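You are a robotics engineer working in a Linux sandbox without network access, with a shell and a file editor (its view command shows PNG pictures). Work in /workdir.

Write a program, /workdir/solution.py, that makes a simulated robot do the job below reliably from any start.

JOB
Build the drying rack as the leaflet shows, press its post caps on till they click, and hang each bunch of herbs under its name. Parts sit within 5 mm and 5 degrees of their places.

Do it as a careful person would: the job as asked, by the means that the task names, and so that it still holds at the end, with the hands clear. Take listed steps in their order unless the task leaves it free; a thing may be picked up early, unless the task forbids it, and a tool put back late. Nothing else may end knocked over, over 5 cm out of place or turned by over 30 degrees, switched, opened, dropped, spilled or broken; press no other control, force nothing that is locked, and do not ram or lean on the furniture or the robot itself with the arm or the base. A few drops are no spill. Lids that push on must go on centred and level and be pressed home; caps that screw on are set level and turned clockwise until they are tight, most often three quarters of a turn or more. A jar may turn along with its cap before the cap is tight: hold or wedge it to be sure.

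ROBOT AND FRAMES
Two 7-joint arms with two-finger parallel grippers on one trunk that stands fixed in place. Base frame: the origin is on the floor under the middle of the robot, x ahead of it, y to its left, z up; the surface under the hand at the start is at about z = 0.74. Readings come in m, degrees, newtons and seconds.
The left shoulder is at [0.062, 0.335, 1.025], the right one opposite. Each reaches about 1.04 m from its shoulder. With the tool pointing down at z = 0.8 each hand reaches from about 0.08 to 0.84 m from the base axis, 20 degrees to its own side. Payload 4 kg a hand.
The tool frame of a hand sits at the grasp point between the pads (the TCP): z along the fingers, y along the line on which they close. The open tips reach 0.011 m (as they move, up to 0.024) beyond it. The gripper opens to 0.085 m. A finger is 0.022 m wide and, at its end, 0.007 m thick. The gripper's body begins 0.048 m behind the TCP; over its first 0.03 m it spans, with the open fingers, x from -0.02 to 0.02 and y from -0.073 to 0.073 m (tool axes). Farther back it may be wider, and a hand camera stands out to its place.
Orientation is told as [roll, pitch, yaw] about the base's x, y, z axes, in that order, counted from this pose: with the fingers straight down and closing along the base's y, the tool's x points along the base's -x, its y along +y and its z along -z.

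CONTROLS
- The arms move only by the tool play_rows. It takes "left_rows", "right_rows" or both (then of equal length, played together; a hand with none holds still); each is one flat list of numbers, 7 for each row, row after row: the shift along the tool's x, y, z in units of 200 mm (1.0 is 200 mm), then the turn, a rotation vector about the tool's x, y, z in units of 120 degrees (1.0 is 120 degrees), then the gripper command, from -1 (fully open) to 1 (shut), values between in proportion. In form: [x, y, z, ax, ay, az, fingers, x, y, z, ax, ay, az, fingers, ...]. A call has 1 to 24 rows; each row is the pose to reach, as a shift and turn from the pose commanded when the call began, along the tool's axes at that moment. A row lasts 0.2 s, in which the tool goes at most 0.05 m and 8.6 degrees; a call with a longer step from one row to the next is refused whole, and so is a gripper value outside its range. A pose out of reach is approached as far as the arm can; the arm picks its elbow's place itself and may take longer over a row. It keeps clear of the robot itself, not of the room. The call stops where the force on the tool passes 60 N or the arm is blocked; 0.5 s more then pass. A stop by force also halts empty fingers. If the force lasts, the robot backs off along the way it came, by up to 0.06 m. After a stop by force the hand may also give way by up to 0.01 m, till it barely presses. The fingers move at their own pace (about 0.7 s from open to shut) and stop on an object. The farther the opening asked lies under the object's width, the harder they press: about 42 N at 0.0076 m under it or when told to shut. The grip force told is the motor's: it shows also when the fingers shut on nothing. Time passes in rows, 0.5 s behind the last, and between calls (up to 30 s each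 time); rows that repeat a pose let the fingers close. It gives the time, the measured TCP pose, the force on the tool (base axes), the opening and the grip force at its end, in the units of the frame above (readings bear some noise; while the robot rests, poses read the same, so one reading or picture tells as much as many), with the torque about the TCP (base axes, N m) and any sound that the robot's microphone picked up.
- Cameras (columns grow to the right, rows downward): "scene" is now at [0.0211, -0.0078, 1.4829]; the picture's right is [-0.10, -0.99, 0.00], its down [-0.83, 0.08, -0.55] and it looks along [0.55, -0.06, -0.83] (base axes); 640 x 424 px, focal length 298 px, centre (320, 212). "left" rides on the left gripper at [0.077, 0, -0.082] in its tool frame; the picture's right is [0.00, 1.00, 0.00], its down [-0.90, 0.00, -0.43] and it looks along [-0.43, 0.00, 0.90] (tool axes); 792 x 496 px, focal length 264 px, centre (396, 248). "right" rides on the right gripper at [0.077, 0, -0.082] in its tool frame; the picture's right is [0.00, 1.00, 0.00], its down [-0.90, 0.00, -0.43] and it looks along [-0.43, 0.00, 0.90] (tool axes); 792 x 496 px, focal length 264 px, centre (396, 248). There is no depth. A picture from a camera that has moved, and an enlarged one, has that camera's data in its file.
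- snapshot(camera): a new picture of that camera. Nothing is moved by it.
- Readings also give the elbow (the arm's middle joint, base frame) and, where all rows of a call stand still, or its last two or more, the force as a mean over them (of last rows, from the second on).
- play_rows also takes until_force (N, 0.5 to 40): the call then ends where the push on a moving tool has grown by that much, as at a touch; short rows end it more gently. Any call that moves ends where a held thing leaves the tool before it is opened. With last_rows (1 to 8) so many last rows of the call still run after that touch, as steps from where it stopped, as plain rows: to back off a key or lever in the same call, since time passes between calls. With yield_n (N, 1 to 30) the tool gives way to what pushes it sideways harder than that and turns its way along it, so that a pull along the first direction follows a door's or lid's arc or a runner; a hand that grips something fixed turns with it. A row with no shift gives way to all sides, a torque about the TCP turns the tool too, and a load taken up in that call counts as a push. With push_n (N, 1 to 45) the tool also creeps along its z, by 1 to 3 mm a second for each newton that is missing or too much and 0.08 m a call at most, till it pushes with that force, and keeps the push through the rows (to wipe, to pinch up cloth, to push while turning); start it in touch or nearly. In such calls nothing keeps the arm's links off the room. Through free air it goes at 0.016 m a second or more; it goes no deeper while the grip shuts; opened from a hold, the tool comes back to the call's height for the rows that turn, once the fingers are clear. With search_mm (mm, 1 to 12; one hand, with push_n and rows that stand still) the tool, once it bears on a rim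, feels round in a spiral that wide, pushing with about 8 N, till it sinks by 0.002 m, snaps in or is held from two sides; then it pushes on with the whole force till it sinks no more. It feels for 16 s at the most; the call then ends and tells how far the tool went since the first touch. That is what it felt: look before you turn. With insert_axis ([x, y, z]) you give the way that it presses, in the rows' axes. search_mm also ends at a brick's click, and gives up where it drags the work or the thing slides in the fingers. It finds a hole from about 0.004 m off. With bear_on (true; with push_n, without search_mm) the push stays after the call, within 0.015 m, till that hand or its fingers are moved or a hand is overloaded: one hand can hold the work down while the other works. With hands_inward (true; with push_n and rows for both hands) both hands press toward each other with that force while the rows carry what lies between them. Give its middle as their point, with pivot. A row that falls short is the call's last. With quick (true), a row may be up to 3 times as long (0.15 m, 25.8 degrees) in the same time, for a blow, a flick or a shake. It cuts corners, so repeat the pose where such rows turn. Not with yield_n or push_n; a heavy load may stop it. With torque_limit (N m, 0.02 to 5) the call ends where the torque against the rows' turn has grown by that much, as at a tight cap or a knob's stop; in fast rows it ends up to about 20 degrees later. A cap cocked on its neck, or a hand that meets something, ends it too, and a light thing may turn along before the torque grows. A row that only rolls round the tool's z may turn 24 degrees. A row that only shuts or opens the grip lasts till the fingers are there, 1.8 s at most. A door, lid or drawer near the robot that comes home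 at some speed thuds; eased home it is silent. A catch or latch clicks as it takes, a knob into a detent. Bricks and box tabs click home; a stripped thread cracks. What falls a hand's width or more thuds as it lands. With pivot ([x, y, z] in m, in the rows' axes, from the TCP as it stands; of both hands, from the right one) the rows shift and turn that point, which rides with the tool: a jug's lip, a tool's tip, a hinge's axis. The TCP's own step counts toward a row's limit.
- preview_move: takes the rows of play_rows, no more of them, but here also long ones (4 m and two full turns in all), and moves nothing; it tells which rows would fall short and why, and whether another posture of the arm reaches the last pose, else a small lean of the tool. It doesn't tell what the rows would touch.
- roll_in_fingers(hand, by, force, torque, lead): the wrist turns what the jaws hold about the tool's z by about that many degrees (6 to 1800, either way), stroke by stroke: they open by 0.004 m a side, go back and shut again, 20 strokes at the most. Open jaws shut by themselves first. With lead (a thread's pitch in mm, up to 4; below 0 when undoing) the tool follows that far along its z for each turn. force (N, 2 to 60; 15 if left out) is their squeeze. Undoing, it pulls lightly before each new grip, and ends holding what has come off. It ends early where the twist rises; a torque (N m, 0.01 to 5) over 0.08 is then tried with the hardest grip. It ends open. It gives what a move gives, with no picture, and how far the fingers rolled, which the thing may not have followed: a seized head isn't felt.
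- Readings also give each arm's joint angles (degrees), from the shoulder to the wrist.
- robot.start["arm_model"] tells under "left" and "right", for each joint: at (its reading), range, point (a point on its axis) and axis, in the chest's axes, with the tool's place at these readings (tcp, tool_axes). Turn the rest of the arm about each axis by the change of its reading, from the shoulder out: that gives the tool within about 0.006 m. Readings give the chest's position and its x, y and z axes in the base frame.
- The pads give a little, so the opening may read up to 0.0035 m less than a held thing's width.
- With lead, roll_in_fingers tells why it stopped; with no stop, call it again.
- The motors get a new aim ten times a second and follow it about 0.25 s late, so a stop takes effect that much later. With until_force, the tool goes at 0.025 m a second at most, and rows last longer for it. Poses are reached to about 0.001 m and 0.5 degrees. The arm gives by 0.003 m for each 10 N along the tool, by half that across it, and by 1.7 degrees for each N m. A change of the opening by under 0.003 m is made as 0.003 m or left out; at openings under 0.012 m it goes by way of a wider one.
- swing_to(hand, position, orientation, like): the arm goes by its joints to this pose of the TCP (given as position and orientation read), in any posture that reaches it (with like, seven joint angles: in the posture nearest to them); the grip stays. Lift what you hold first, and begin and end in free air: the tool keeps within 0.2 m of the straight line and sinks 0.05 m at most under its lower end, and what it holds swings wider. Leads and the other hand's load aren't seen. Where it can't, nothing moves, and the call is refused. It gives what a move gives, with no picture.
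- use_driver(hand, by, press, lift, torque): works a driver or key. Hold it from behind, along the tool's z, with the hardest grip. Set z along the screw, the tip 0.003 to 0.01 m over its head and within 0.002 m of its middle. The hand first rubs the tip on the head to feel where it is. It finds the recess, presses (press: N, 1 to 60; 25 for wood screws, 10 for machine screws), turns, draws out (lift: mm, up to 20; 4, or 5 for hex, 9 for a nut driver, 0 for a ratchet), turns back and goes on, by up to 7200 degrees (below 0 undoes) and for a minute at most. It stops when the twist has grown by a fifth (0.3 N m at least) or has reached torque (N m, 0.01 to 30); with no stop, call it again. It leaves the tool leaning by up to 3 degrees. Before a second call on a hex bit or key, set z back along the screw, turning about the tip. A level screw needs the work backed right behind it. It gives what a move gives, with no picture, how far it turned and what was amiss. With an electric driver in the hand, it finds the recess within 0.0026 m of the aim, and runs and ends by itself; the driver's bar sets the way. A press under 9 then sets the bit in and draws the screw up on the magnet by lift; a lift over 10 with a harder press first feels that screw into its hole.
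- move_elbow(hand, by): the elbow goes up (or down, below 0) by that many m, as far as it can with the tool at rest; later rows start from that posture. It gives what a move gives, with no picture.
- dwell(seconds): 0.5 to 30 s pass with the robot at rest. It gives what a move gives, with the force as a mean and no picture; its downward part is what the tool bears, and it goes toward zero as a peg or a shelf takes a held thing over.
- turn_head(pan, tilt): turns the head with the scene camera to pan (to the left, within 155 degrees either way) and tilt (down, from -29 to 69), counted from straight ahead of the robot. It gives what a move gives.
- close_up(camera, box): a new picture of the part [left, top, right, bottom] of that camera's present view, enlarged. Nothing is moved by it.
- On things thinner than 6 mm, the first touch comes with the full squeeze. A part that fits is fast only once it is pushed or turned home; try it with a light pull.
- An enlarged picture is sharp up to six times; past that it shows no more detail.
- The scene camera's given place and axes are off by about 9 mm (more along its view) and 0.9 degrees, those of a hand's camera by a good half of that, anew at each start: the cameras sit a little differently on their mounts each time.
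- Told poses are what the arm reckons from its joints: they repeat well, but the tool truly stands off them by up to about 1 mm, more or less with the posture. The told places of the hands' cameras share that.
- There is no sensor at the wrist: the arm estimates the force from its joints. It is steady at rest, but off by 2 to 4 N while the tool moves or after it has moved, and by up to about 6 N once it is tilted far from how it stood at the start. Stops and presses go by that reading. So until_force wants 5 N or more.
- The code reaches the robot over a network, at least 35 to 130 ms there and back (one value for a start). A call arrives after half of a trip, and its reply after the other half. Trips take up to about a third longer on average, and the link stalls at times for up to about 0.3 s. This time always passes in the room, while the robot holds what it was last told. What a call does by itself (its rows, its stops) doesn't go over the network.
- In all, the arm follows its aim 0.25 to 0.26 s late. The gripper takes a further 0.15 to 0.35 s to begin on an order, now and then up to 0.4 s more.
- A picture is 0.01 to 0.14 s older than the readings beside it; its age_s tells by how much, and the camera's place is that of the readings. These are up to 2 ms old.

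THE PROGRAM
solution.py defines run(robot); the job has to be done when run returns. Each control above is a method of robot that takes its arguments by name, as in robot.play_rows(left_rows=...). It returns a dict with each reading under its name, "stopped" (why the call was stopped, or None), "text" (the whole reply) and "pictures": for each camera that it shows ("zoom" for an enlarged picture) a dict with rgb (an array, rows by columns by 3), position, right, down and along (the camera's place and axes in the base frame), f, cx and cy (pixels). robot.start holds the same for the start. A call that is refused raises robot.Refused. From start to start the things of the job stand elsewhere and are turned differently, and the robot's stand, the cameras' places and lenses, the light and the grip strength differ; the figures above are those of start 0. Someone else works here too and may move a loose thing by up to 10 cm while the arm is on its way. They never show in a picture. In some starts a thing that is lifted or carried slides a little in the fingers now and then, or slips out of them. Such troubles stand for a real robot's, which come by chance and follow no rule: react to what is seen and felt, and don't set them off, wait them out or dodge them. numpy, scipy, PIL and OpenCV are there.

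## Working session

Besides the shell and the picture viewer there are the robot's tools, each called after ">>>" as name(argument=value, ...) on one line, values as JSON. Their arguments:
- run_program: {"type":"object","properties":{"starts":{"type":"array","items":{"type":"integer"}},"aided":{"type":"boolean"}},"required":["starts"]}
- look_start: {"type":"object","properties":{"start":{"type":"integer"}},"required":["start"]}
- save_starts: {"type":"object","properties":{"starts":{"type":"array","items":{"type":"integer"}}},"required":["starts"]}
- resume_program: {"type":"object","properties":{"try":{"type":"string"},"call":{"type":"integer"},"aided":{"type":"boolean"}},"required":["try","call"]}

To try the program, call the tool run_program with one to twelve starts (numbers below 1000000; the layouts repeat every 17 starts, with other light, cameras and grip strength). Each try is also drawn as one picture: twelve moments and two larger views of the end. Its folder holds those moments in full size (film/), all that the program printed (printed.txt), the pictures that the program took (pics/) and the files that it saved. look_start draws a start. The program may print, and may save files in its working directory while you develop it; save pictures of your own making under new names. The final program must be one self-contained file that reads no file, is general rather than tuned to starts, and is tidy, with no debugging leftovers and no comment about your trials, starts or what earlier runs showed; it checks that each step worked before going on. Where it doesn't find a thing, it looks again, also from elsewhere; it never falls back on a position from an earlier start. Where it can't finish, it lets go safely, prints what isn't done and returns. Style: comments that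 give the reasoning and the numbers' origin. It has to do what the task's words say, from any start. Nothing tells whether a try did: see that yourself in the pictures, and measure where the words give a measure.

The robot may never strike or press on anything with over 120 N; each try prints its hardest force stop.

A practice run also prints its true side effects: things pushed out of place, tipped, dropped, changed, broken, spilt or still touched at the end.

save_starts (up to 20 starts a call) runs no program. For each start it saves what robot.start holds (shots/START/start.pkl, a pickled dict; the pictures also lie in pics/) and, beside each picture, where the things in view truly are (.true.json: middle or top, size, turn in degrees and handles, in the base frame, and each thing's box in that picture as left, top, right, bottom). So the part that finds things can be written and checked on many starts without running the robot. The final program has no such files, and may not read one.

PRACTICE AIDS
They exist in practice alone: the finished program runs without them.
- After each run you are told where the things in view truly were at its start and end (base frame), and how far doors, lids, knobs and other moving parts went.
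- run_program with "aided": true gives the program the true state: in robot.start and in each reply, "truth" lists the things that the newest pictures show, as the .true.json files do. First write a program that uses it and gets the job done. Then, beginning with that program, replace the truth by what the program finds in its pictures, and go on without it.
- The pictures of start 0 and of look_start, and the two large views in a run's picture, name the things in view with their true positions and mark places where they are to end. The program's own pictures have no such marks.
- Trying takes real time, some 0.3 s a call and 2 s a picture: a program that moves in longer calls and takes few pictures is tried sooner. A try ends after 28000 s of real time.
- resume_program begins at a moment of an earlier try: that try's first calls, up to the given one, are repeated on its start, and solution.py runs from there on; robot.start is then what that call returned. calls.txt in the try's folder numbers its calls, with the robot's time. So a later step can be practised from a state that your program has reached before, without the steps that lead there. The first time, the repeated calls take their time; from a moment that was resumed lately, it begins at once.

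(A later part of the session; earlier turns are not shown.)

```bash
cd /workdir; ls -la . src dev runs; wc -l src/*.py; cat src/10_geom.py src/20_shape.py src/25_parts.py
```

```text
.:
total 44
drwxr-xr-x  8 agent agent 4096 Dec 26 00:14 .
drwxr-xr-x 22 root  root  4096 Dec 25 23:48 ..
drwxr-xr-x  2 agent agent 4096 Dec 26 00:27 dev
drwxr-xr-x  2 agent agent 4096 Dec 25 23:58 pics
drwxr-xr-x  7 agent agent 4096 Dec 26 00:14 runs
drwxr-xr-x 39 agent agent 4096 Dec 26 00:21 shots
-rw-r--r--  1 agent agent 9475 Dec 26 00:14 solution.py
drwxr-xr-x  2 agent agent 4096 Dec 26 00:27 src
drwxr-xr-x  3 agent agent 4096 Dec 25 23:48 start0

dev:
total 84
drwxr-xr-x 2 agent agent 4096 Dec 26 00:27 .
drwxr-xr-x 8 agent agent 4096 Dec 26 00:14 ..
-rw-r--r-- 1 agent agent 5984 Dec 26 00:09 ba.pkl
-rw-r--r-- 1 agent agent 1875 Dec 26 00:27 ba.py
-rw-r--r-- 1 agent agent 3319 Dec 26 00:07 ba2.py
-rw-r--r-- 1 agent agent 3728 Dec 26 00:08 ba3.py
-rw-r--r-- 1 agent agent  920 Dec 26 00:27 load.py
-rw-r--r-- 1 agent agent 2340 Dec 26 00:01 mini.py
-rw-r--r-- 1 agent agent 2365 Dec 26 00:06 models0.py
-rw-r--r-- 1 agent agent  720 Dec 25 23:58 mont.py
-rw-r--r-- 1 agent agent 9857 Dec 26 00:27 old_fit.py
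-rw-r--r-- 1 agent agent 4313 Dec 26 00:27 old_shape.py
-rw-r--r-- 1 agent agent 1231 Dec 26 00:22 ortho.py
-rw-r--r-- 1 agent agent  738 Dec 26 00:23 pad.py
-rw-r--r-- 1 agent agent  391 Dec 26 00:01 show.py
-rw-r--r-- 1 agent agent  838 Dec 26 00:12 t_kin.py
-rw-r--r-- 1 agent agent  708 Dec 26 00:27 t_pad.py

runs:
total 28
drwxr-xr-x 7 agent agent 4096 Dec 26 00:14 .
drwxr-xr-x 8 agent agent 4096 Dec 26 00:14 ..
drwxr-xr-x 4 agent agent 4096 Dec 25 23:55 002_start0
drwxr-xr-x 4 agent agent 4096 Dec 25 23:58 003_start3
drwxr-xr-x 4 agent agent 4096 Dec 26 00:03 004_start3
drwxr-xr-x 4 agent agent 4096 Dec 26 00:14 005_start3
drwxr-xr-x 4 agent agent 4096 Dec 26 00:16 006_start3

src:
total 56
drwxr-xr-x 2 agent agent  4096 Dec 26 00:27 .
drwxr-xr-x 8 agent agent  4096 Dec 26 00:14 ..
-rw-r--r-- 1 agent agent  1651 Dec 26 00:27 10_geom.py
-rw-r--r-- 1 agent agent  5423 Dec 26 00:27 20_shape.py
-rw-r--r-- 1 agent agent  7449 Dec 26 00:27 25_parts.py
-rw-r--r-- 1 agent agent 11404 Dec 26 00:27 30_fit.py
-rw-r--r-- 1 agent agent  8558 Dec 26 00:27 35_find.py
-rw-r--r-- 1 agent agent  3901 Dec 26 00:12 40_kin.py
   72 src/10_geom.py
  112 src/20_shape.py
  166 src/25_parts.py
  218 src/30_fit.py
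  169 src/35_find.py
   70 src/40_kin.py
  807 total
import itertools

import cv2
import numpy as np
from scipy.ndimage import binary_fill_holes, distance_transform_edt
from scipy.spatial.transform import Rotation

MM = 0.001
X, Y, Z = np.eye(3)


# ---------------------------------------------------------------- poses (4 x 4 matrices)

def pose(p=(0, 0, 0), R=np.eye(3)):
    T = np.eye(4)
    T[:3, :3], T[:3, 3] = R, p
    return T


def shift(x=0.0, y=0.0, z=0.0):
    return pose((x, y, z))


def turn(axis, degrees):
    return pose(R=Rotation.from_rotvec(np.radians(degrees) * np.asarray(axis, float)).as_matrix())


def inv(T):
    return pose(-T[:3, :3].T @ T[:3, 3], T[:3, :3].T)


def apply(T, points):
    return np.asarray(points, float) @ T[:3, :3].T + T[:3, 3]


def unit(v):
    v = np.asarray(v, float)
    return v / (np.linalg.norm(v, axis=-1, keepdims=True) + 1e-12)


def twist(x):
    """The pose of a shift x[:3] and a rotation vector x[3:] (radians)."""
    return pose(x[:3], Rotation.from_rotvec(x[3:]).as_matrix())


def untwist(T):
    return np.r_[T[:3, 3], Rotation.from_matrix(T[:3, :3]).as_rotvec()]


def apart(A, B):
    """Distance (m) and angle (degrees) between two poses."""
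    x = untwist(inv(A) @ B)
    return np.linalg.norm(x[:3]), np.degrees(np.linalg.norm(x[3:]))


def between(A, B, t):
    return A @ twist(t * untwist(inv(A) @ B))


def heading(v):
    return np.degrees(np.arctan2(v[1], v[0]))


def wrap(degrees):
    return (degrees + 180) % 360 - 180


def spread(mm, degrees):
    """Standard deviations of a pose's six freedoms, from mm and degrees (one or three each)."""
    return np.r_[np.ones(3) * mm * MM, np.radians(np.ones(3) * degrees)]


# ---------------------------------------------------------------- shapes of the parts

class Shape:
    """What a camera sees of a part: straight edges, outlines of round rods, and the boxes
    that hide them. It is built in mm and kept in m."""

    BEVEL = 0.6 * MM  # the wood's edges are eased by about this radius

    def __init__(self):
        self.boxes, self.lines, self.rods = [], [], []

    def solid(self, lo, hi):
        self.boxes.append(np.sort(np.array([lo, hi], float), axis=0) * MM)

    def line(self, a, b, n1=(0, 0, 0), n2=(0, 0, 0)):
        """An edge from a to b; n1 and n2 are the normals of the faces that meet in it."""
        self.lines.append([np.array(a, float) * MM, np.array(b, float) * MM, n1, n2])

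    def box_edges(self, lo, hi, without=()):
        """A box's edges, without those on the faces named as (axis, 0 for low or 1 for high)."""
        ends = np.sort(np.array([lo, hi], float), axis=0)
        for k in range(3):
            i, j = (k + 1) % 3, (k + 2) % 3
            for si, sj in itertools.product((0, 1), repeat=2):
                if (i, si) not in without and (j, sj) not in without:
                    a, b = ends.copy()
                    a[i] = b[i] = ends[si, i]
                    a[j] = b[j] = ends[sj, j]
                    self.line(a, b, (2 * si - 1) * np.eye(3)[i], (2 * sj - 1) * np.eye(3)[j])

    def box(self, lo, hi, without=()):
        self.solid(lo, hi)
        self.box_edges(lo, hi, without)

    def mouth(self, centre, u, v, normal):
        """The rim of a rectangular hole with the half sides u and v."""
        c, u, v = (np.array(w, float) for w in (centre, u, v))
        for a, b in ((u, v), (-u, v), (v, u), (-v, u)):
            self.line(c + a - b, c + a + b, normal, -unit(a))

    def collar(self, x, outer, hole, z0, z1, without=()):
        """A square block at x with an upright square hole."""
        o, h = outer / 2, hole / 2
        self.box_edges((x - o, -o, z0), (x + o, o, z1), without)
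        for s in (-1, 1):
            self.solid((x - o, s * h, z0), (x + o, s * o, z1))
            self.solid((x + s * h, -o, z0), (x + s * o, o, z1))
        self.mouth((x, 0, z1), h * X, h * Y, Z)

    def ring(self, centre, u, v, radius, pieces=16):
        t = np.linspace(0, 2 * np.pi, pieces + 1)[:, None]
        r = radius / np.cos(np.pi / pieces)  # the pieces touch the circle at their middles
        points = np.array(centre, float) + r * (np.cos(t) * u + np.sin(t) * v)
            self.line(a, b)

    def rod(self, a, b, radius, end_radius=None):
        self.rods.append(np.r_[a, b, radius, radius if end_radius is None else end_radius] * MM)

    def done(self):
        self.boxes = np.array(self.boxes).reshape(-1, 2, 3)
        self.lines = np.array(self.lines, float).reshape(-1, 4, 3)
        self.rods = np.array(self.rods).reshape(-1, 8)
        return self

    def edges(self, eye):
        """Both ends of every edge as seen from eye, in the part's frame."""
        a, b, n1, n2 = self.lines.transpose(1, 0, 2)
        # An eased edge shows where its rounding is grazed by the view, or else at its middle.
        across = unit(np.cross(b - a, eye - a))
        across *= np.sign(np.sum(across * (n1 + n2), 1, keepdims=True))
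        outline = np.sum(n1 * (eye - a), 1) * np.sum(n2 * (eye - a), 1) < 0
        inward = self.BEVEL * (np.where(outline[:, None], across, unit(n1 + n2)) - n1 - n2)
        p, q, rp, rq = self.rods[:, :3], self.rods[:, 3:6], self.rods[:, 6:7], self.rods[:, 7:]
        side = unit(np.cross(q - p, eye - p))
        return (np.vstack([a + inward, p + rp * side, p - rp * side]),
                np.vstack([b + inward, q + rq * side, q - rq * side]))


def hidden(boxes, points, eye, margin=0.0):
    """Which points lie behind one of the boxes (shrunk by margin), seen from eye."""
    if not len(boxes):
        return np.zeros(len(points), bool)
    if len(boxes) > 4:  # most rays miss the box around them all
        near = hidden(np.array([[boxes.min((0, 1)), boxes.max((0, 1))]]), points, eye)
        near[near] = np.any([hidden(boxes[i:i + 4], points[near], eye, margin) for i in range(0, len(boxes), 4)], axis=0)
        return near
    ray = eye - points
    ray = np.where(np.abs(ray) < 1e-9, 1e-9, ray)[:, None]
    t0 = (boxes[None, :, 0] + margin - points[:, None]) / ray
    t1 = (boxes[None, :, 1] - margin - points[:, None]) / ray
    enter, leave = np.minimum(t0, t1).max(2), np.maximum(t0, t1).min(2)
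    return ((enter < leave) & (leave > 0) & (enter < 1)).any(1)


def tip_reach(opening):
    """How far the finger tips stand beyond the TCP: they swing forward as they close, on
    links of 57 mm, from 11 mm when open to 24 mm."""
    return np.sqrt(0.057 ** 2 - (opening / 2 - 0.006) ** 2) - 0.0328


def finger_boxes(opening):
    """Pads, links and palm of a gripper as boxes in its tool frame."""
    y, z = opening / 2, tip_reach(opening)
    boxes = [[(-0.038, -0.045, -0.16), (0.038, 0.045, -0.075)], [(-0.02, -0.045, -0.08), (0.02, 0.045, -0.048)]]
    for s in (-1, 1):
        boxes += [[(-0.0115, s * y, z - 0.038), (0.0115, s * (y + 0.008), z + 0.0005)],
                  [(-0.0145, s * (y + 0.001), z - 0.055), (0.0145, s * (y + 0.027), z - 0.036)],
                  [(-0.02, s * y * 0.5, -0.08), (0.02, s * (y * 0.6 + 0.048), z - 0.048)]]
    return np.sort(np.array(boxes), axis=1)


# The sizes are in mm, measured on the parts in close pictures. The rack's frame is the base's:
# x along it, y to the back, z up from its underside. The lettered side is its front.
POST_X = 135           # sockets, screen ears and rail holes from the middle
SOCKET_TOP = 34
SOCKET_FLOOR = 4
POST_SHOULDER = 241    # from the post's foot, as are the next two
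POST_TIP = 270
KEY_HOLES = (52, 94)   # middles of the 9 x 13 holes for the 8 x 12 keys
RAIL_HEIGHT = 18
PEG_PITCH = 39
PEG_TIP = 49           # from the rail's middle line; the knob is its last 6 mm
LOOP = 13.5            # from the middle of a bunch's diamond loop to its corners


def base_shape():
    s = Shape()
    s.box((-160, -55, 0), (160, 55, 18.5))
    for x in (-POST_X, POST_X):
        s.collar(x, 44, 20.8, 18.5, SOCKET_TOP, without=[(2, 0)])
    return s.done()


def post_shape():
    """Its foot is at the origin and its key holes run along y."""
    s = Shape()
    s.box((-10, -10, 0), (10, 10, POST_SHOULDER))
    s.rod((0, 0, POST_SHOULDER), (0, 0, POST_TIP - 3), 6)
    s.rod((0, 0, POST_TIP - 3), (0, 0, POST_TIP), 6, 3.5)
    s.ring((0, 0, POST_TIP), X, Y, 3.5, 8)
    s.solid((-4.5, -4.5, POST_SHOULDER), (4.5, 4.5, POST_TIP))
    for z, side in itertools.product(KEY_HOLES, (-1, 1)):
        s.mouth((0, 10 * side, z), 4.5 * X, 6.4 * Z, side * Y)
    return s.done()


def screen_shape():
    s = Shape()
    s.box_edges((-113, -45, 0), (113, 45, 16))
    s.mouth((0, 0, 16), 105 * X, 37 * Y, Z)
    for side in (-1, 1):
        s.solid((-113, 45 * side, 0), (113, 37 * side, 16))
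        s.solid((114 * side, -45, 0), (105 * side, 45, 16))
        s.collar(POST_X * side, 42, 22.5, 0, 16, without=[(0, int(side < 0))])
        s.mouth((POST_X * side, 0, 0), 11.25 * X, 11.25 * Y, -Z)
    return s.done()


def peg_x(index):
    return (index - 2.5) * PEG_PITCH


def rail_shape():
    """Its pegs point to the front, each under a 37 x 17 label."""
    s = Shape()
    s.box((-152, -12, 0), (152, 12, RAIL_HEIGHT))
    for side, z in itertools.product((-1, 1), (0, RAIL_HEIGHT)):
        s.ring((POST_X * side, 0, z), X, Y, 6.5)
    for x in map(peg_x, range(6)):
        s.rod((x, -12, 9), (x, 6 - PEG_TIP, 9), 2.9)
        s.rod((x, 6 - PEG_TIP, 9), (x, 3.5 - PEG_TIP, 9), 3, 4.8)
        s.rod((x, 2.5 - PEG_TIP, 9), (x, -PEG_TIP, 9), 4.8, 2.8)
        s.solid((x - 2.2, -12, 6.8), (x + 2.2, -PEG_TIP, 11.2))
        corners = np.array([(-1, -1, 0), (1, -1, 0), (1, 1, 0), (-1, 1, 0)]) * (18.5, 8.5, 0) + (x, 0, RAIL_HEIGHT)
        for i in range(4):
            s.line(corners[i - 1], corners[i])
    return s.done()


def key_shape():
    """Its shaft runs along y from the origin, where the head begins. The tip tapers sideways only."""
    s = Shape()
    s.box((-10, -29, -6), (10, 0, 6))
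    s.box((-4, 0, -6), (4, 37, 6), without=[(1, 0), (1, 1)])
    s.solid((-1.6, 37, -6), (1.6, 42, 6))
    for a in (-1, 1):
        s.line((-1.6, 42, 6 * a), (1.6, 42, 6 * a), Y, a * Z)
        s.line((1.6 * a, 42, -6), (1.6 * a, 42, 6))
        for b in (-1, 1):
            s.line((4 * a, 37, 6 * b), (1.6 * a, 42, 6 * b), a * X, b * Z)
    return s.done()


def cap_shape():
    """Its mouth is at the origin and its dome at +z."""
    s = Shape()
    profile = ((0, 11), (15, 11), (19, 10.3), (23, 8.4), (26, 5.5))
    for (z0, r0), (z1, r1) in zip(profile, profile[1:]):
        s.rod((0, 0, z0), (0, 0, z1), r0, r1)
    s.ring((0, 0, 0), X, Y, 10.8)
    s.ring((0, 0, 0), X, Y, 6.3, 12)
    s.solid((-9.8, -4.5, 0), (9.8, 4.5, 19))
    s.solid((-4.5, -9.8, 0), (4.5, 9.8, 19))
    s.solid((-7.6, -7.6, 0), (7.6, 7.6, 20))
    s.solid((-4, -4, 0), (4, 4, 27))
    return s.done()


def bunch_shape():
    """The middle of its loop is the origin; it hangs along -z, and a peg passes along y."""
    s = Shape()
    corners = LOOP * np.array([X, Z, -X, -Z])
    for i in range(4):
        s.rod(corners[i - 1], corners[i], 1.1)
    s.rod((0, 0, -36), (0, 0, -19), 6.2)      # the twine
    s.rod((0, 0, -19), (0, 0, -13.5), 4.5)    # the stems' ends
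    s.solid((-4.3, -4.3, -50), (4.3, 4.3, -14))
    s.solid((-8, -7, -70), (8, 7, -50))
    s.solid((-13, -11, -104), (13, 11, -70))
    return s.done()


def pad_shape(opening):
    """What a hand's own camera sees of its 22 x 37.5 pads, in the tool frame: the dark inner
    faces and the pale strips beside them."""
    s = Shape()
    y, z = opening / 2 / MM, tip_reach(opening) / MM
    for side in (-1, 1):
        s.line((-11, side * y, z - 3), (-11, side * y, z - 37))
        s.line((-8, side * y, z), (8, side * y, z))
        for out in (1.1, 7.2):
            s.line((11, side * (y + out), z - 3), (11, side * (y + out), z - 37))
        s.line((11, side * (y + 1.5), z - 37.5), (11, side * (y + 7), z - 37.5))
    return s.done()


class Kind:
    """A kind of part: its shape, how many the kit has, its outer bulk (boxes, mm), its tone
    and the ways it can lie on the table, the usual one first."""

    def __init__(self, name, shape, count, bulk, tone, lies):
        self.name, self.shape, self.count, self.tone = name, shape, count, tone
        self.bulk = np.sort(np.array(bulk, float), axis=1) * MM
        self.corners = np.array([c for lo, hi in self.bulk for c in itertools.product(*zip(lo, hi))])
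        self.middle = (self.corners.min(0) + self.corners.max(0)) / 2
        self.length = np.ptp(self.corners, axis=0).max()
        self.rests = [shift(z=-apply(R, self.corners - self.middle)[:, 2].min()) @ R @ pose(-self.middle) for R in lies]

    def balls(self):
        """The bulk filled with balls (x, y, z, radius), for keeping it clear while it is carried."""
        balls = []
        for lo, hi in self.bulk:
            radius = max((hi - lo).min() / 2, 6 * MM)
            steps = [np.linspace(a + radius, b - radius, int((b - a) / radius / 2.5) + 1) if b - a > 2.6 * radius
                     else [(a + b) / 2] for a, b in zip(lo, hi)]
            balls += [(*c, 1.3 * radius) for c in itertools.product(*steps)]
        return np.array(balls)


FLAT = np.eye(4)
BASE = Kind("base", base_shape(), 1, [[(-160, -55, 0), (160, 55, 18.5)], [(-157, -22, 18), (-113, 22, 34)],
                                      [(113, -22, 18), (157, 22, 34)]], "dark", [FLAT])
POST = Kind("post", post_shape(), 2, [[(-10, -10, 0), (10, 10, 241)], [(-6, -6, 241), (6, 6, 270)]], "light",
            [turn(Y, 90), turn(X, 90)])
SCREEN = Kind("screen", screen_shape(), 2,
              [[(-113, -45, 0), (113, -37, 16)], [(-113, 37, 0), (113, 45, 16)], [(-113, -45, 0), (-105, 45, 16)],
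               [(105, -45, 0), (113, 45, 16)], [(-156, -21, 0), (-113, 21, 16)], [(113, -21, 0), (156, 21, 16)]],
              "light", [FLAT])
RAIL = Kind("rail", rail_shape(), 1, [[(-152, -12, 0), (152, 12, 18)]]
            + [[(peg_x(i) - 4, -PEG_TIP, 5), (peg_x(i) + 4, -12, 13)] for i in range(6)], "light", [FLAT])
KEY = Kind("key", key_shape(), 4, [[(-10, -29, -6), (10, 0, 6)], [(-4, 0, -6), (4, 42, 6)]], "dark", [FLAT])
CAP = Kind("cap", cap_shape(), 2, [[(-11, -11, 0), (11, 11, 20)], [(-7, -7, 20), (7, 7, 28)]], "dark", [turn(X, 90)])
BUNCH = Kind("bunch", bunch_shape(), 6, [[(-15, -12, -108), (15, 12, -68)], [(-9, -8, -68), (9, 8, -48)],
                                         [(-6, -6, -48), (6, 6, -14)], [(-14, -1, -14), (14, 1, 15)]], "herb", [turn(X, 90)])
KINDS = (BASE, SCREEN, RAIL, POST, BUNCH, KEY, CAP)  # large first: their outlines hold look-alikes of the small
```

```bash
cd /workdir; cat src/30_fit.py src/35_find.py
```

```text
# ---------------------------------------------------------------- pictures and edge fitting

class View:
    """A picture with its camera. mount corrects the camera's told place; blocked tells which
    points the robot itself hides."""

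    def __init__(self, camera, picture, mount=np.eye(4), blocked=None):
        axes = np.array([picture["right"], picture["down"], picture["along"]]).T
        self.camera, self.blocked = camera, blocked or (lambda points, eye: np.zeros(len(points), bool))
        self.T = pose(picture["position"], Rotation.from_matrix(axes).as_matrix()) @ mount
        self.f, self.centre = picture["f"], np.array([picture["cx"], picture["cy"]]) - 0.5
        self.smooth = cv2.GaussianBlur(np.asarray(picture["rgb"], np.float32), (0, 0), 0.7)
        self.size = np.array(self.smooth.shape[1::-1])

    @property
    def eye(self):
        return self.T[:3, 3]

    def project(self, points, T=None):
        """Pixels and depths of points, for the camera at T if given."""
        c = apply(inv(self.T if T is None else T), points)
        return self.f * c[..., :2] / np.maximum(c[..., 2:], 1e-3) + self.centre, c[..., 2]

    def shows(self, points, border=3):
        uv, depth = self.project(points)
        seen = (depth > 0.03) & (uv > border).all(-1) & (uv < self.size - 1 - border).all(-1)
        seen[seen] = ~self.blocked(points[seen], self.eye)
        return seen

    def at(self, image, uv):
        """Values of an image of this view at any array of pixels."""
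        flat = uv.reshape(-1, 2).astype(np.float32)
        count = len(flat)
        flat = np.resize(flat, (count // 1000 + 1, 1000, 2))  # OpenCV limits a map's sides
        values = cv2.remap(image, flat, None, cv2.INTER_LINEAR, borderMode=cv2.BORDER_REPLICATE)
        return values.reshape(flat.size // 2, -1)[:count].reshape(uv.shape[:-1] + image.shape[2:])


class Edges:
    """Short pieces of a shape's visible edges in one view, each with the picture's edge
    strength along a line across it, out to reach (m at the part) on either side."""

    STEPS = 41  # samples on each line

    def __init__(self, view, shape, T, reach, others=(), keep=None):
        self.view = view
        eye = apply(inv(T), view.eye)
        a, b = shape.edges(eye)
        # Pieces of about 10 pixels, but 2 to 8 mm: long enough to average the grain away.
        piece = np.clip(10 * np.linalg.norm((a + b) / 2 - eye, axis=1) / view.f, 2 * MM, 8 * MM)
        counts = np.maximum(1, np.linalg.norm(b - a, axis=1) // piece).astype(int)
        edge = np.repeat(np.arange(len(a)), counts)
        part = np.concatenate([(np.arange(n) + 0.5) / n for n in counts])
        half = ((b - a) / counts[:, None] * 0.35)[edge]
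        points = a[edge] + part[:, None] * (b - a)[edge]
        world = apply(T, points)
        seen = view.shows(world, 6)
        seen &= ~hidden(shape.boxes, points + 1.2 * MM * unit(eye - points), eye, 0.25 * MM)
        for other, place in others:
            near = apply(inv(place), world[seen] + 1.2 * MM * unit(view.eye - world[seen]))
            seen[seen] = ~hidden(other.boxes, near, apply(inv(place), view.eye))
        if keep is not None:
            seen &= keep(points)
        uv, depth = view.project(world)
        along = view.project(apply(T, points + half))[0] - uv
        seen &= np.linalg.norm(along, axis=1) > 0.25 * view.f * np.linalg.norm(half, axis=1) / np.abs(depth)
        self.points, self.uv, along = points[seen], uv[seen], along[seen]
        self.normal = unit(along)[:, ::-1] * (1, -1)
        self.pixel = depth[seen] / view.f  # size of a pixel at each piece, m
        self.step = np.maximum(reach / self.pixel / (self.STEPS // 2), 0.25)  # pixels
        self.strength = self.profiles(along) if seen.any() else np.zeros((0, self.STEPS))

    def profiles(self, along):
        offsets = np.arange(self.STEPS) - self.STEPS // 2
        line = self.uv[:, None] + (self.step[:, None] * offsets)[..., None] * self.normal[:, None]
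        gap = (np.maximum(self.step, 1.0)[:, None] * self.normal)[:, None]
        ahead, behind = (sum(self.view.at(self.view.smooth, line + t * along[:, None] + side)
                             for t in np.linspace(-1, 1, 5)) / 5 for side in (gap, -gap))
        # Taken relative to the light about it, an edge is as strong in the shade as in the sun.
        r, g, b = ((ahead - behind) / (ahead.mean(1, keepdims=True) + 14)).transpose(2, 0, 1)
        return np.sqrt(((r + g + b) / 3) ** 2 + (r - b) ** 2 + (g - (r + b) / 2) ** 2)

    def offsets(self, T, camera):
        """Where the pieces fall on their lines (pixels) for these poses of part and camera."""
        uv = self.view.project(apply(T, self.points), camera)[0]
        return np.sum((uv - self.uv) * self.normal, axis=1)

    def nearest(self, offsets, width):
        """The edge that best suits each piece, as an offset, with a weight from 0 to 1. Strong
        edges count more, and those further off than width (m) less."""
        g = self.strength
        mid = g[:, 1:-1]
        peak = (mid > g[:, :-2]) & (mid >= g[:, 2:])
        fine = 0.5 * (g[:, :-2] - g[:, 2:]) / np.minimum(g[:, :-2] - 2 * mid + g[:, 2:], -1e-6)
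        place = (np.arange(1, self.STEPS - 1) - self.STEPS // 2 + np.clip(fine, -1, 1)) * self.step[:, None]
        width = np.maximum(width / self.pixel, 0.7)[:, None]
        worth = peak * mid ** 2 / (mid ** 2 + 0.12 ** 2) / (1 + ((place - offsets[:, None]) / width) ** 2) ** 2
        best = worth.argmax(1)[:, None]
        return np.take_along_axis(place, best, 1)[:, 0], np.take_along_axis(worth, best, 1)[:, 0]

    @property
    def noise(self):
        """Scatter of a measured edge in pixels: a third of a pixel, and 0.15 mm for its easing."""
        return np.hypot(0.35, 0.15 * MM / self.pixel)


def slopes(function, count):
    """Derivatives at zero of a function of so many small numbers."""
    value = function(np.zeros(count))
    return np.array([function(1e-5 * e) - value for e in np.eye(count)]).T / 1e-5


def best_offset(edges, J, sigma):
    """Searches the range that sigma allows for the change of pose that lays most pieces on
    edges. Plain descent would settle on whichever edge happens to be next."""
    rng = np.random.default_rng(0)
    strength = np.vstack([e.strength for e in edges]).astype(np.float32)
    rows = np.arange(0, len(J), 1 + len(J) // 500)
    strength = strength / (strength + 0.2)
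    J = (J / np.concatenate([e.step for e in edges])[:, None])[rows]
    best = np.zeros(len(sigma))
    for scale, blur in ((1.0, 2.0), (0.4, 1.3), (0.15, 0.8)):
        smooth = cv2.GaussianBlur(strength, (13, 1), blur, borderType=cv2.BORDER_CONSTANT)
        tries = best + np.vstack([0 * best, rng.normal(size=(1200, len(sigma))) * sigma * scale])
        index = np.clip(np.rint(tries @ J.T).astype(int) + Edges.STEPS // 2, 0, Edges.STEPS - 1)
        score = smooth[rows, index].mean(1) * (1 - 0.01 * np.sum((tries / sigma) ** 2, axis=1))
        best = tries[score.argmax()]
    return best


class Guess:
    """A pose that fit() may improve: T may be off by sigma along and about the axes of frame.
    With a shape it is a part's pose, and keep may choose the edges to go by. Without one it is
    the correction of a camera's place, in the camera's own axes."""

    def __init__(self, shape, T, sigma, frame, keep=None):
        self.shape, self.T, self.sigma, self.frame, self.keep = shape, T, np.maximum(sigma, 1e-6), frame, keep
        self.share = 0.0  # of the visible edges, how many were found where the pose puts them

    def at(self, x):
        return self.frame @ twist(x) @ inv(self.frame) @ self.T

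    def reach(self):
        """How far its edges may lie from where they are expected."""
        points = 0.7 * Z[None] if self.shape is None else apply(self.T, self.shape.edges(Z)[0])
        if self.keep is not None:
            points = points[self.keep(apply(inv(self.T), points))]
        lever = np.linalg.norm(apply(inv(self.frame), points), axis=1).max(initial=0)
        return 2.5 * max(self.sigma[:3].max(), lever * self.sigma[3:].max())


def fit(guesses, views, others=(), cameras=None):
    """Moves the guesses till their edges match the views. others are (shape, pose) of things
    that may hide them; cameras maps a camera's name to the guess of its correction."""
    cameras = cameras or {}
    unknowns = list(guesses) + list(cameras.values())
    slot = {id(u): slice(6 * i, 6 * i + 6) for i, u in enumerate(unknowns)}
    sigma = np.concatenate([u.sigma for u in unknowns])
    x = np.zeros(len(sigma))
    told = {id(v): v.T for v in views}

    def eye(view, x):
        camera = cameras.get(view.camera)
        return told[id(view)] if camera is None else told[id(view)] @ camera.at(x[slot[id(camera)]])

    def offsets(guess, edges, x):
        return edges.offsets(guess.at(x[slot[id(guess)]]), eye(edges.view, x))

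    def measure(reach):
        """All edge pieces, with how each moves with the unknowns."""
        pieces, rows = [], []
        for view in views:
            view.T = eye(view, x)
            for g in guesses:
                rest = list(others) + [(o.shape, o.at(x[slot[id(o)]])) for o in guesses if o is not g]
                edges = Edges(view, g.shape, g.at(x[slot[id(g)]]), reach(g), rest, g.keep)
                if len(edges.uv):
                    J = np.zeros((len(edges.uv), len(x)))
                    for u in filter(None, (g, cameras.get(view.camera))):
                        spot = np.eye(len(x))[slot[id(u)]]
                        J[:, slot[id(u)]] = slopes(lambda d: offsets(g, edges, x + d @ spot), 6)
                    pieces.append((g, edges))
                    rows.append(J)
        return pieces, np.vstack(rows or [np.zeros((0, len(x)))])

    def search(group, reach):
        pieces, J = measure(reach)
        for u in group:
            mine = np.abs(J[:, slot[id(u)]]).sum(1) > 0
            ends = np.cumsum([len(e.uv) for _, e in pieces])
            edges = [e for (_, e), end in zip(pieces, ends) if mine[end - 1]]
            if edges:
                x[slot[id(u)]] += best_offset(edges, J[mine][:, slot[id(u)]], u.sigma)

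    loose = [c for c in cameras.values() if c.reach() > 3 * MM]
    if loose:
        search(loose, lambda g: min(max(c.reach() for c in loose), 45 * MM))
    search(guesses, lambda g: np.clip(g.reach(), 2 * MM, 20 * MM))
    found = {}
    for reach in (3 * MM, 1.5 * MM):
        pieces, J = measure(lambda g: reach)
        if not pieces:
            break
        noise = np.concatenate([e.noise for _, e in pieces])
        for width in np.geomspace(reach / 3, 0.35 * MM, 4):
            now = [offsets(g, e, x) for g, e in pieces]
            found = {(id(g), id(e)): e.nearest(o, width) for (g, e), o in zip(pieces, now)}
            place, weight = np.hstack(list(found.values()))
            # Neighbouring pieces share their errors, so four count as one against the prior.
            w = weight / noise ** 2 / 4
            x += np.linalg.solve(J.T * w @ J + np.diag(sigma ** -2), J.T @ (w * (place - np.concatenate(now))) - x / sigma ** 2)
    for view in views:
        view.T = eye(view, x)
    for u in unknowns:
        weights = np.concatenate([w for (owner, _), (_, w) in found.items() if owner == id(u)] or [[]])
        u.T, u.share = u.at(x[slot[id(u)]]), np.sum(weights > 0.25) / max(len(weights), 8)


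# ---------------------------------------------------------------- finding parts on the table

def tones(view):
    """The picture as brightness, warmth (red over blue) and green, in logarithms and relative
    to the table, which cancels the light's strength and cast. The table is the bluest of the
    colours that fill much of the picture."""
    if not hasattr(view, "tones"):
        r, g, b = np.log(view.smooth + 14).transpose(2, 0, 1)
        colour = np.dstack([(r + g + b) / 3, r - b, g - (r + b) / 2])
        sample = colour[::3, ::3].reshape(-1, 3)
        sample = sample[sample[:, 0] > np.log(55)]  # the black fingers have no colour to speak of
        counts, bounds = np.histogram(sample[:, 1], np.arange(-0.9, 0.12, 0.02))
        counts = np.convolve(counts, [1, 2, 3, 2, 1], "same")
        peak = np.argmax((counts >= np.roll(counts, -1)) & (counts >= 0.2 * counts.max()))
        table = sample[np.abs(sample[:, 1] - bounds[peak] - 0.01) < 0.05]
        view.tones = colour - (np.median(table, axis=0) if len(table) else 0)
        # Shade moves the table's colour by up to 0.1; the palest flowers lie 0.3 from it.
        view.things = np.clip((np.hypot(view.tones[..., 1], 1.6 * view.tones[..., 2]) - 0.11) / 0.12, 0, 1)
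    return view.tones


def colours(views, points, shapes=(), of="tones"):
    """The tones (or the share of things other than bare table) at points, averaged over the
    views that show them; NaN where none does."""
    total, count = 0.0, np.zeros(len(points))
    for view in views:
        tones(view)
        seen = view.shows(points)
        for shape, T in shapes:
            seen[seen] = ~hidden(shape.boxes, apply(inv(T), points[seen]), apply(inv(T), view.eye))
        weight = seen / np.sum((points - view.eye) ** 2, axis=1) ** 2  # near views are the sharper
        values = view.at(getattr(view, of), view.project(points)[0]).reshape(len(points), -1)
        total, count = total + weight[:, None] * values, count + weight
    return total / np.where(count > 0, count, np.nan)[:, None]


def average(values, otherwise):
    values = values[np.isfinite(values).all(1)]
    return values.mean(0) if len(values) >= 3 else np.full(values.shape[1], otherwise)


class Plan:
    """A grid over the table, seen from above: rows along x, columns along y."""

    def __init__(self, lo, hi, cell):
        self.lo, self.cell = np.array(lo[:2], float), cell
        self.shape = tuple(np.ceil((np.array(hi[:2]) - self.lo) / cell).astype(int) + 1)

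    def point(self, index, z=0.0):
        index = np.asarray(index, float)
        return np.concatenate([self.lo + index * self.cell, np.full(index.shape[:-1] + (1,), z)], axis=-1)

    def points(self, z):
        return self.point(np.indices(self.shape).reshape(2, -1).T, z)

    def index(self, points):
        return (np.asarray(points)[..., :2] - self.lo) / self.cell

    def footprint(self, boxes, T, margin=0.0):
        mask = np.zeros(self.shape, np.uint8)
        for lo, hi in boxes:
            corners = apply(T, list(itertools.product(*zip(lo - margin, hi + margin))))
            hull = cv2.convexHull(np.rint(16 * self.index(corners)[:, ::-1]).astype(np.int32))
            cv2.fillConvexPoly(mask, hull, 1, cv2.LINE_8, 4)
        return mask > 0


def template(kind, T, cell):
    """A part's plan at T as weights: the part sums to 1, a band of table round it to -1."""
    half = np.ceil((kind.length / 2 * 1.1 + 0.02) / cell) * cell
    plan = Plan((-half, -half), (half - cell / 2, half - cell / 2), cell)
    inside = plan.footprint(kind.shape.boxes, T, -cell / 3)
    filled = binary_fill_holes(plan.footprint(kind.bulk if kind is not BUNCH else kind.shape.boxes, T))
    gap = distance_transform_edt(~filled) * cell
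    band = (gap > 3 * MM) & (gap < 11 * MM)
    return (inside / inside.sum() - band / band.sum()).astype(np.float32)


def candidates(kind, rest, plan, things, level, count):
    """The poses at which a part's plan best matches the map of things."""
    step = 3 if kind.length > 0.2 else 10
    best, yaws = np.full(plan.shape, -1.0, np.float32), np.zeros(plan.shape)
    for yaw in range(0, 360, step):
        score = cv2.filter2D(things, -1, template(kind, turn(Z, yaw) @ rest, plan.cell), borderType=cv2.BORDER_REPLICATE)
        yaws[score > best] = yaw
        best = np.maximum(best, score)
    found = []
    while len(found) < count and best.max() > 0.35:
        index = np.unravel_index(best.argmax(), best.shape)
        found.append(pose(plan.point(index, level)) @ turn(Z, yaws[index]))
        best[plan.footprint(kind.bulk, found[-1] @ rest, 8 * MM)] = -1
        best[index] = -1
    return found


def lying(kind, T, mm, degrees, height=0.7):
    """The guess for a part that lies on the table."""
    return Guess(kind.shape, T, spread((mm, mm, height), (0.15, 0.15, degrees)), pose(apply(T, kind.middle)))


def likeness(kind, T, views, others=()):
    """How well the pictures show this part lying at T, from 0 to 1: it must cover its place
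    in its own tone, with bare table about it."""
    rng = np.random.default_rng(0)
    boxes = kind.shape.boxes
    sizes = np.prod(boxes[:, 1] - boxes[:, 0], axis=1)
    picked = boxes[rng.choice(len(boxes), 300, p=sizes / sizes.sum())]
    inner = apply(T, picked[:, 0] + rng.uniform(0.15, 0.85, (300, 3)) * (picked[:, 1] - picked[:, 0]))
    corners = apply(T, kind.corners)
    plan = Plan(corners.min(0) - 0.012, corners.max(0) + 0.012, 2 * MM)
    gap = distance_transform_edt(~binary_fill_holes(plan.footprint(kind.bulk, T))) * plan.cell
    band = plan.point(np.argwhere((gap > 2 * MM) & (gap < 7 * MM)), corners[:, 2].min())
    cover = colours(views, inner, others, "things")
    if np.isfinite(cover).mean() < 0.4:
        return 0.0
    bare = 1 - average(colours(views, band, list(others) + [(kind.shape, T)], "things"), 1.0)[0]
    light, warmth, green = np.nanmedian(colours(views, inner, others), axis=0)
    # Walnut is 0.3 to 0.9 darker than the table, the pale wood about as bright; both are 0.6 warmer.
    tone = {"dark": light < -0.1 and warmth > 0.35 and green < 0.03, "light": light > -0.3 and warmth > 0.35,
            "herb": stems(T, views) > 0.06}[kind.tone]
    return average(cover, 0.0)[0] * bare * tone


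def patch(T, x, y, z):
    """Points that fill a box (ranges in mm) of a part at T."""
    return apply(T, np.array(list(itertools.product(*(np.linspace(*r, 6) for r in (x, y, z))))) * MM)


def stems(T, views):
    """How green a bunch at T is between its twine and its flowers."""
    return average(colours(views, patch(T, (-3, 3), (-3, 3), (-60, -42))), 0.0)[2]


def settle(kind, T, views, others=(), mm=3.0, degrees=3.0, height=0.7):
    """The fitted pose of a part lying near T, and a score for it from 0 to 1."""
    guess = lying(kind, T, mm, degrees, height)
    fit([guess], views, others)
    return guess.T, likeness(kind, guess.T, views, others) * (0.5 + 0.5 * guess.share)


def spot(kind, views, plan, level, others, count, rests=(0,), height=0.7):
    """Up to count parts of a kind in the views, as (score, pose), the best first. others are
    the (shape, pose) of parts already accounted for."""
    found = []
    for rest in (kind.rests[i] for i in rests):
        middle = apply(rest, kind.middle)[2]
        things = colours(views, plan.points(level + min(middle, 0.012)), others, "things")
        things = np.nan_to_num(things, nan=0.3).reshape(plan.shape).astype(np.float32)
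        for place in candidates(kind, rest, plan, things, level, count + 2):
            # Plans hardly tell a post's foot from its top, or a cap's mouth from its dome.
            yaws = {POST: (0, 180), RAIL: (0, 180), CAP: range(0, 360, 45)}.get(kind, (0,))
            degrees = 1.5 if kind.length > 0.2 else 15 if kind is CAP else 5
            tries = [settle(kind, place @ turn(Z, yaw) @ rest, views, others, 4.0, degrees, height)[::-1] for yaw in yaws]
            found.append(max(tries, key=lambda t: t[0]))
    distinct = []
    for score, T in sorted(found, key=lambda t: -t[0]):
        middle = apply(T, kind.middle)
        if score > 0.45 and all(np.linalg.norm(apply(U, kind.middle) - middle) > 0.02 for _, U in distinct):
            distinct.append((score, T))
    return distinct[:count]


def calibrate_on_pads(view, tool, opening):
    """The shift of a hand's camera (told to about 5 mm) that lays the pads where it sees them."""
    pads = Guess(pad_shape(opening), tool, spread(5, 0), tool)
    fit([pads], [view])
    return inv(view.T) @ tool @ inv(pads.T) @ view.T, pads.share
```

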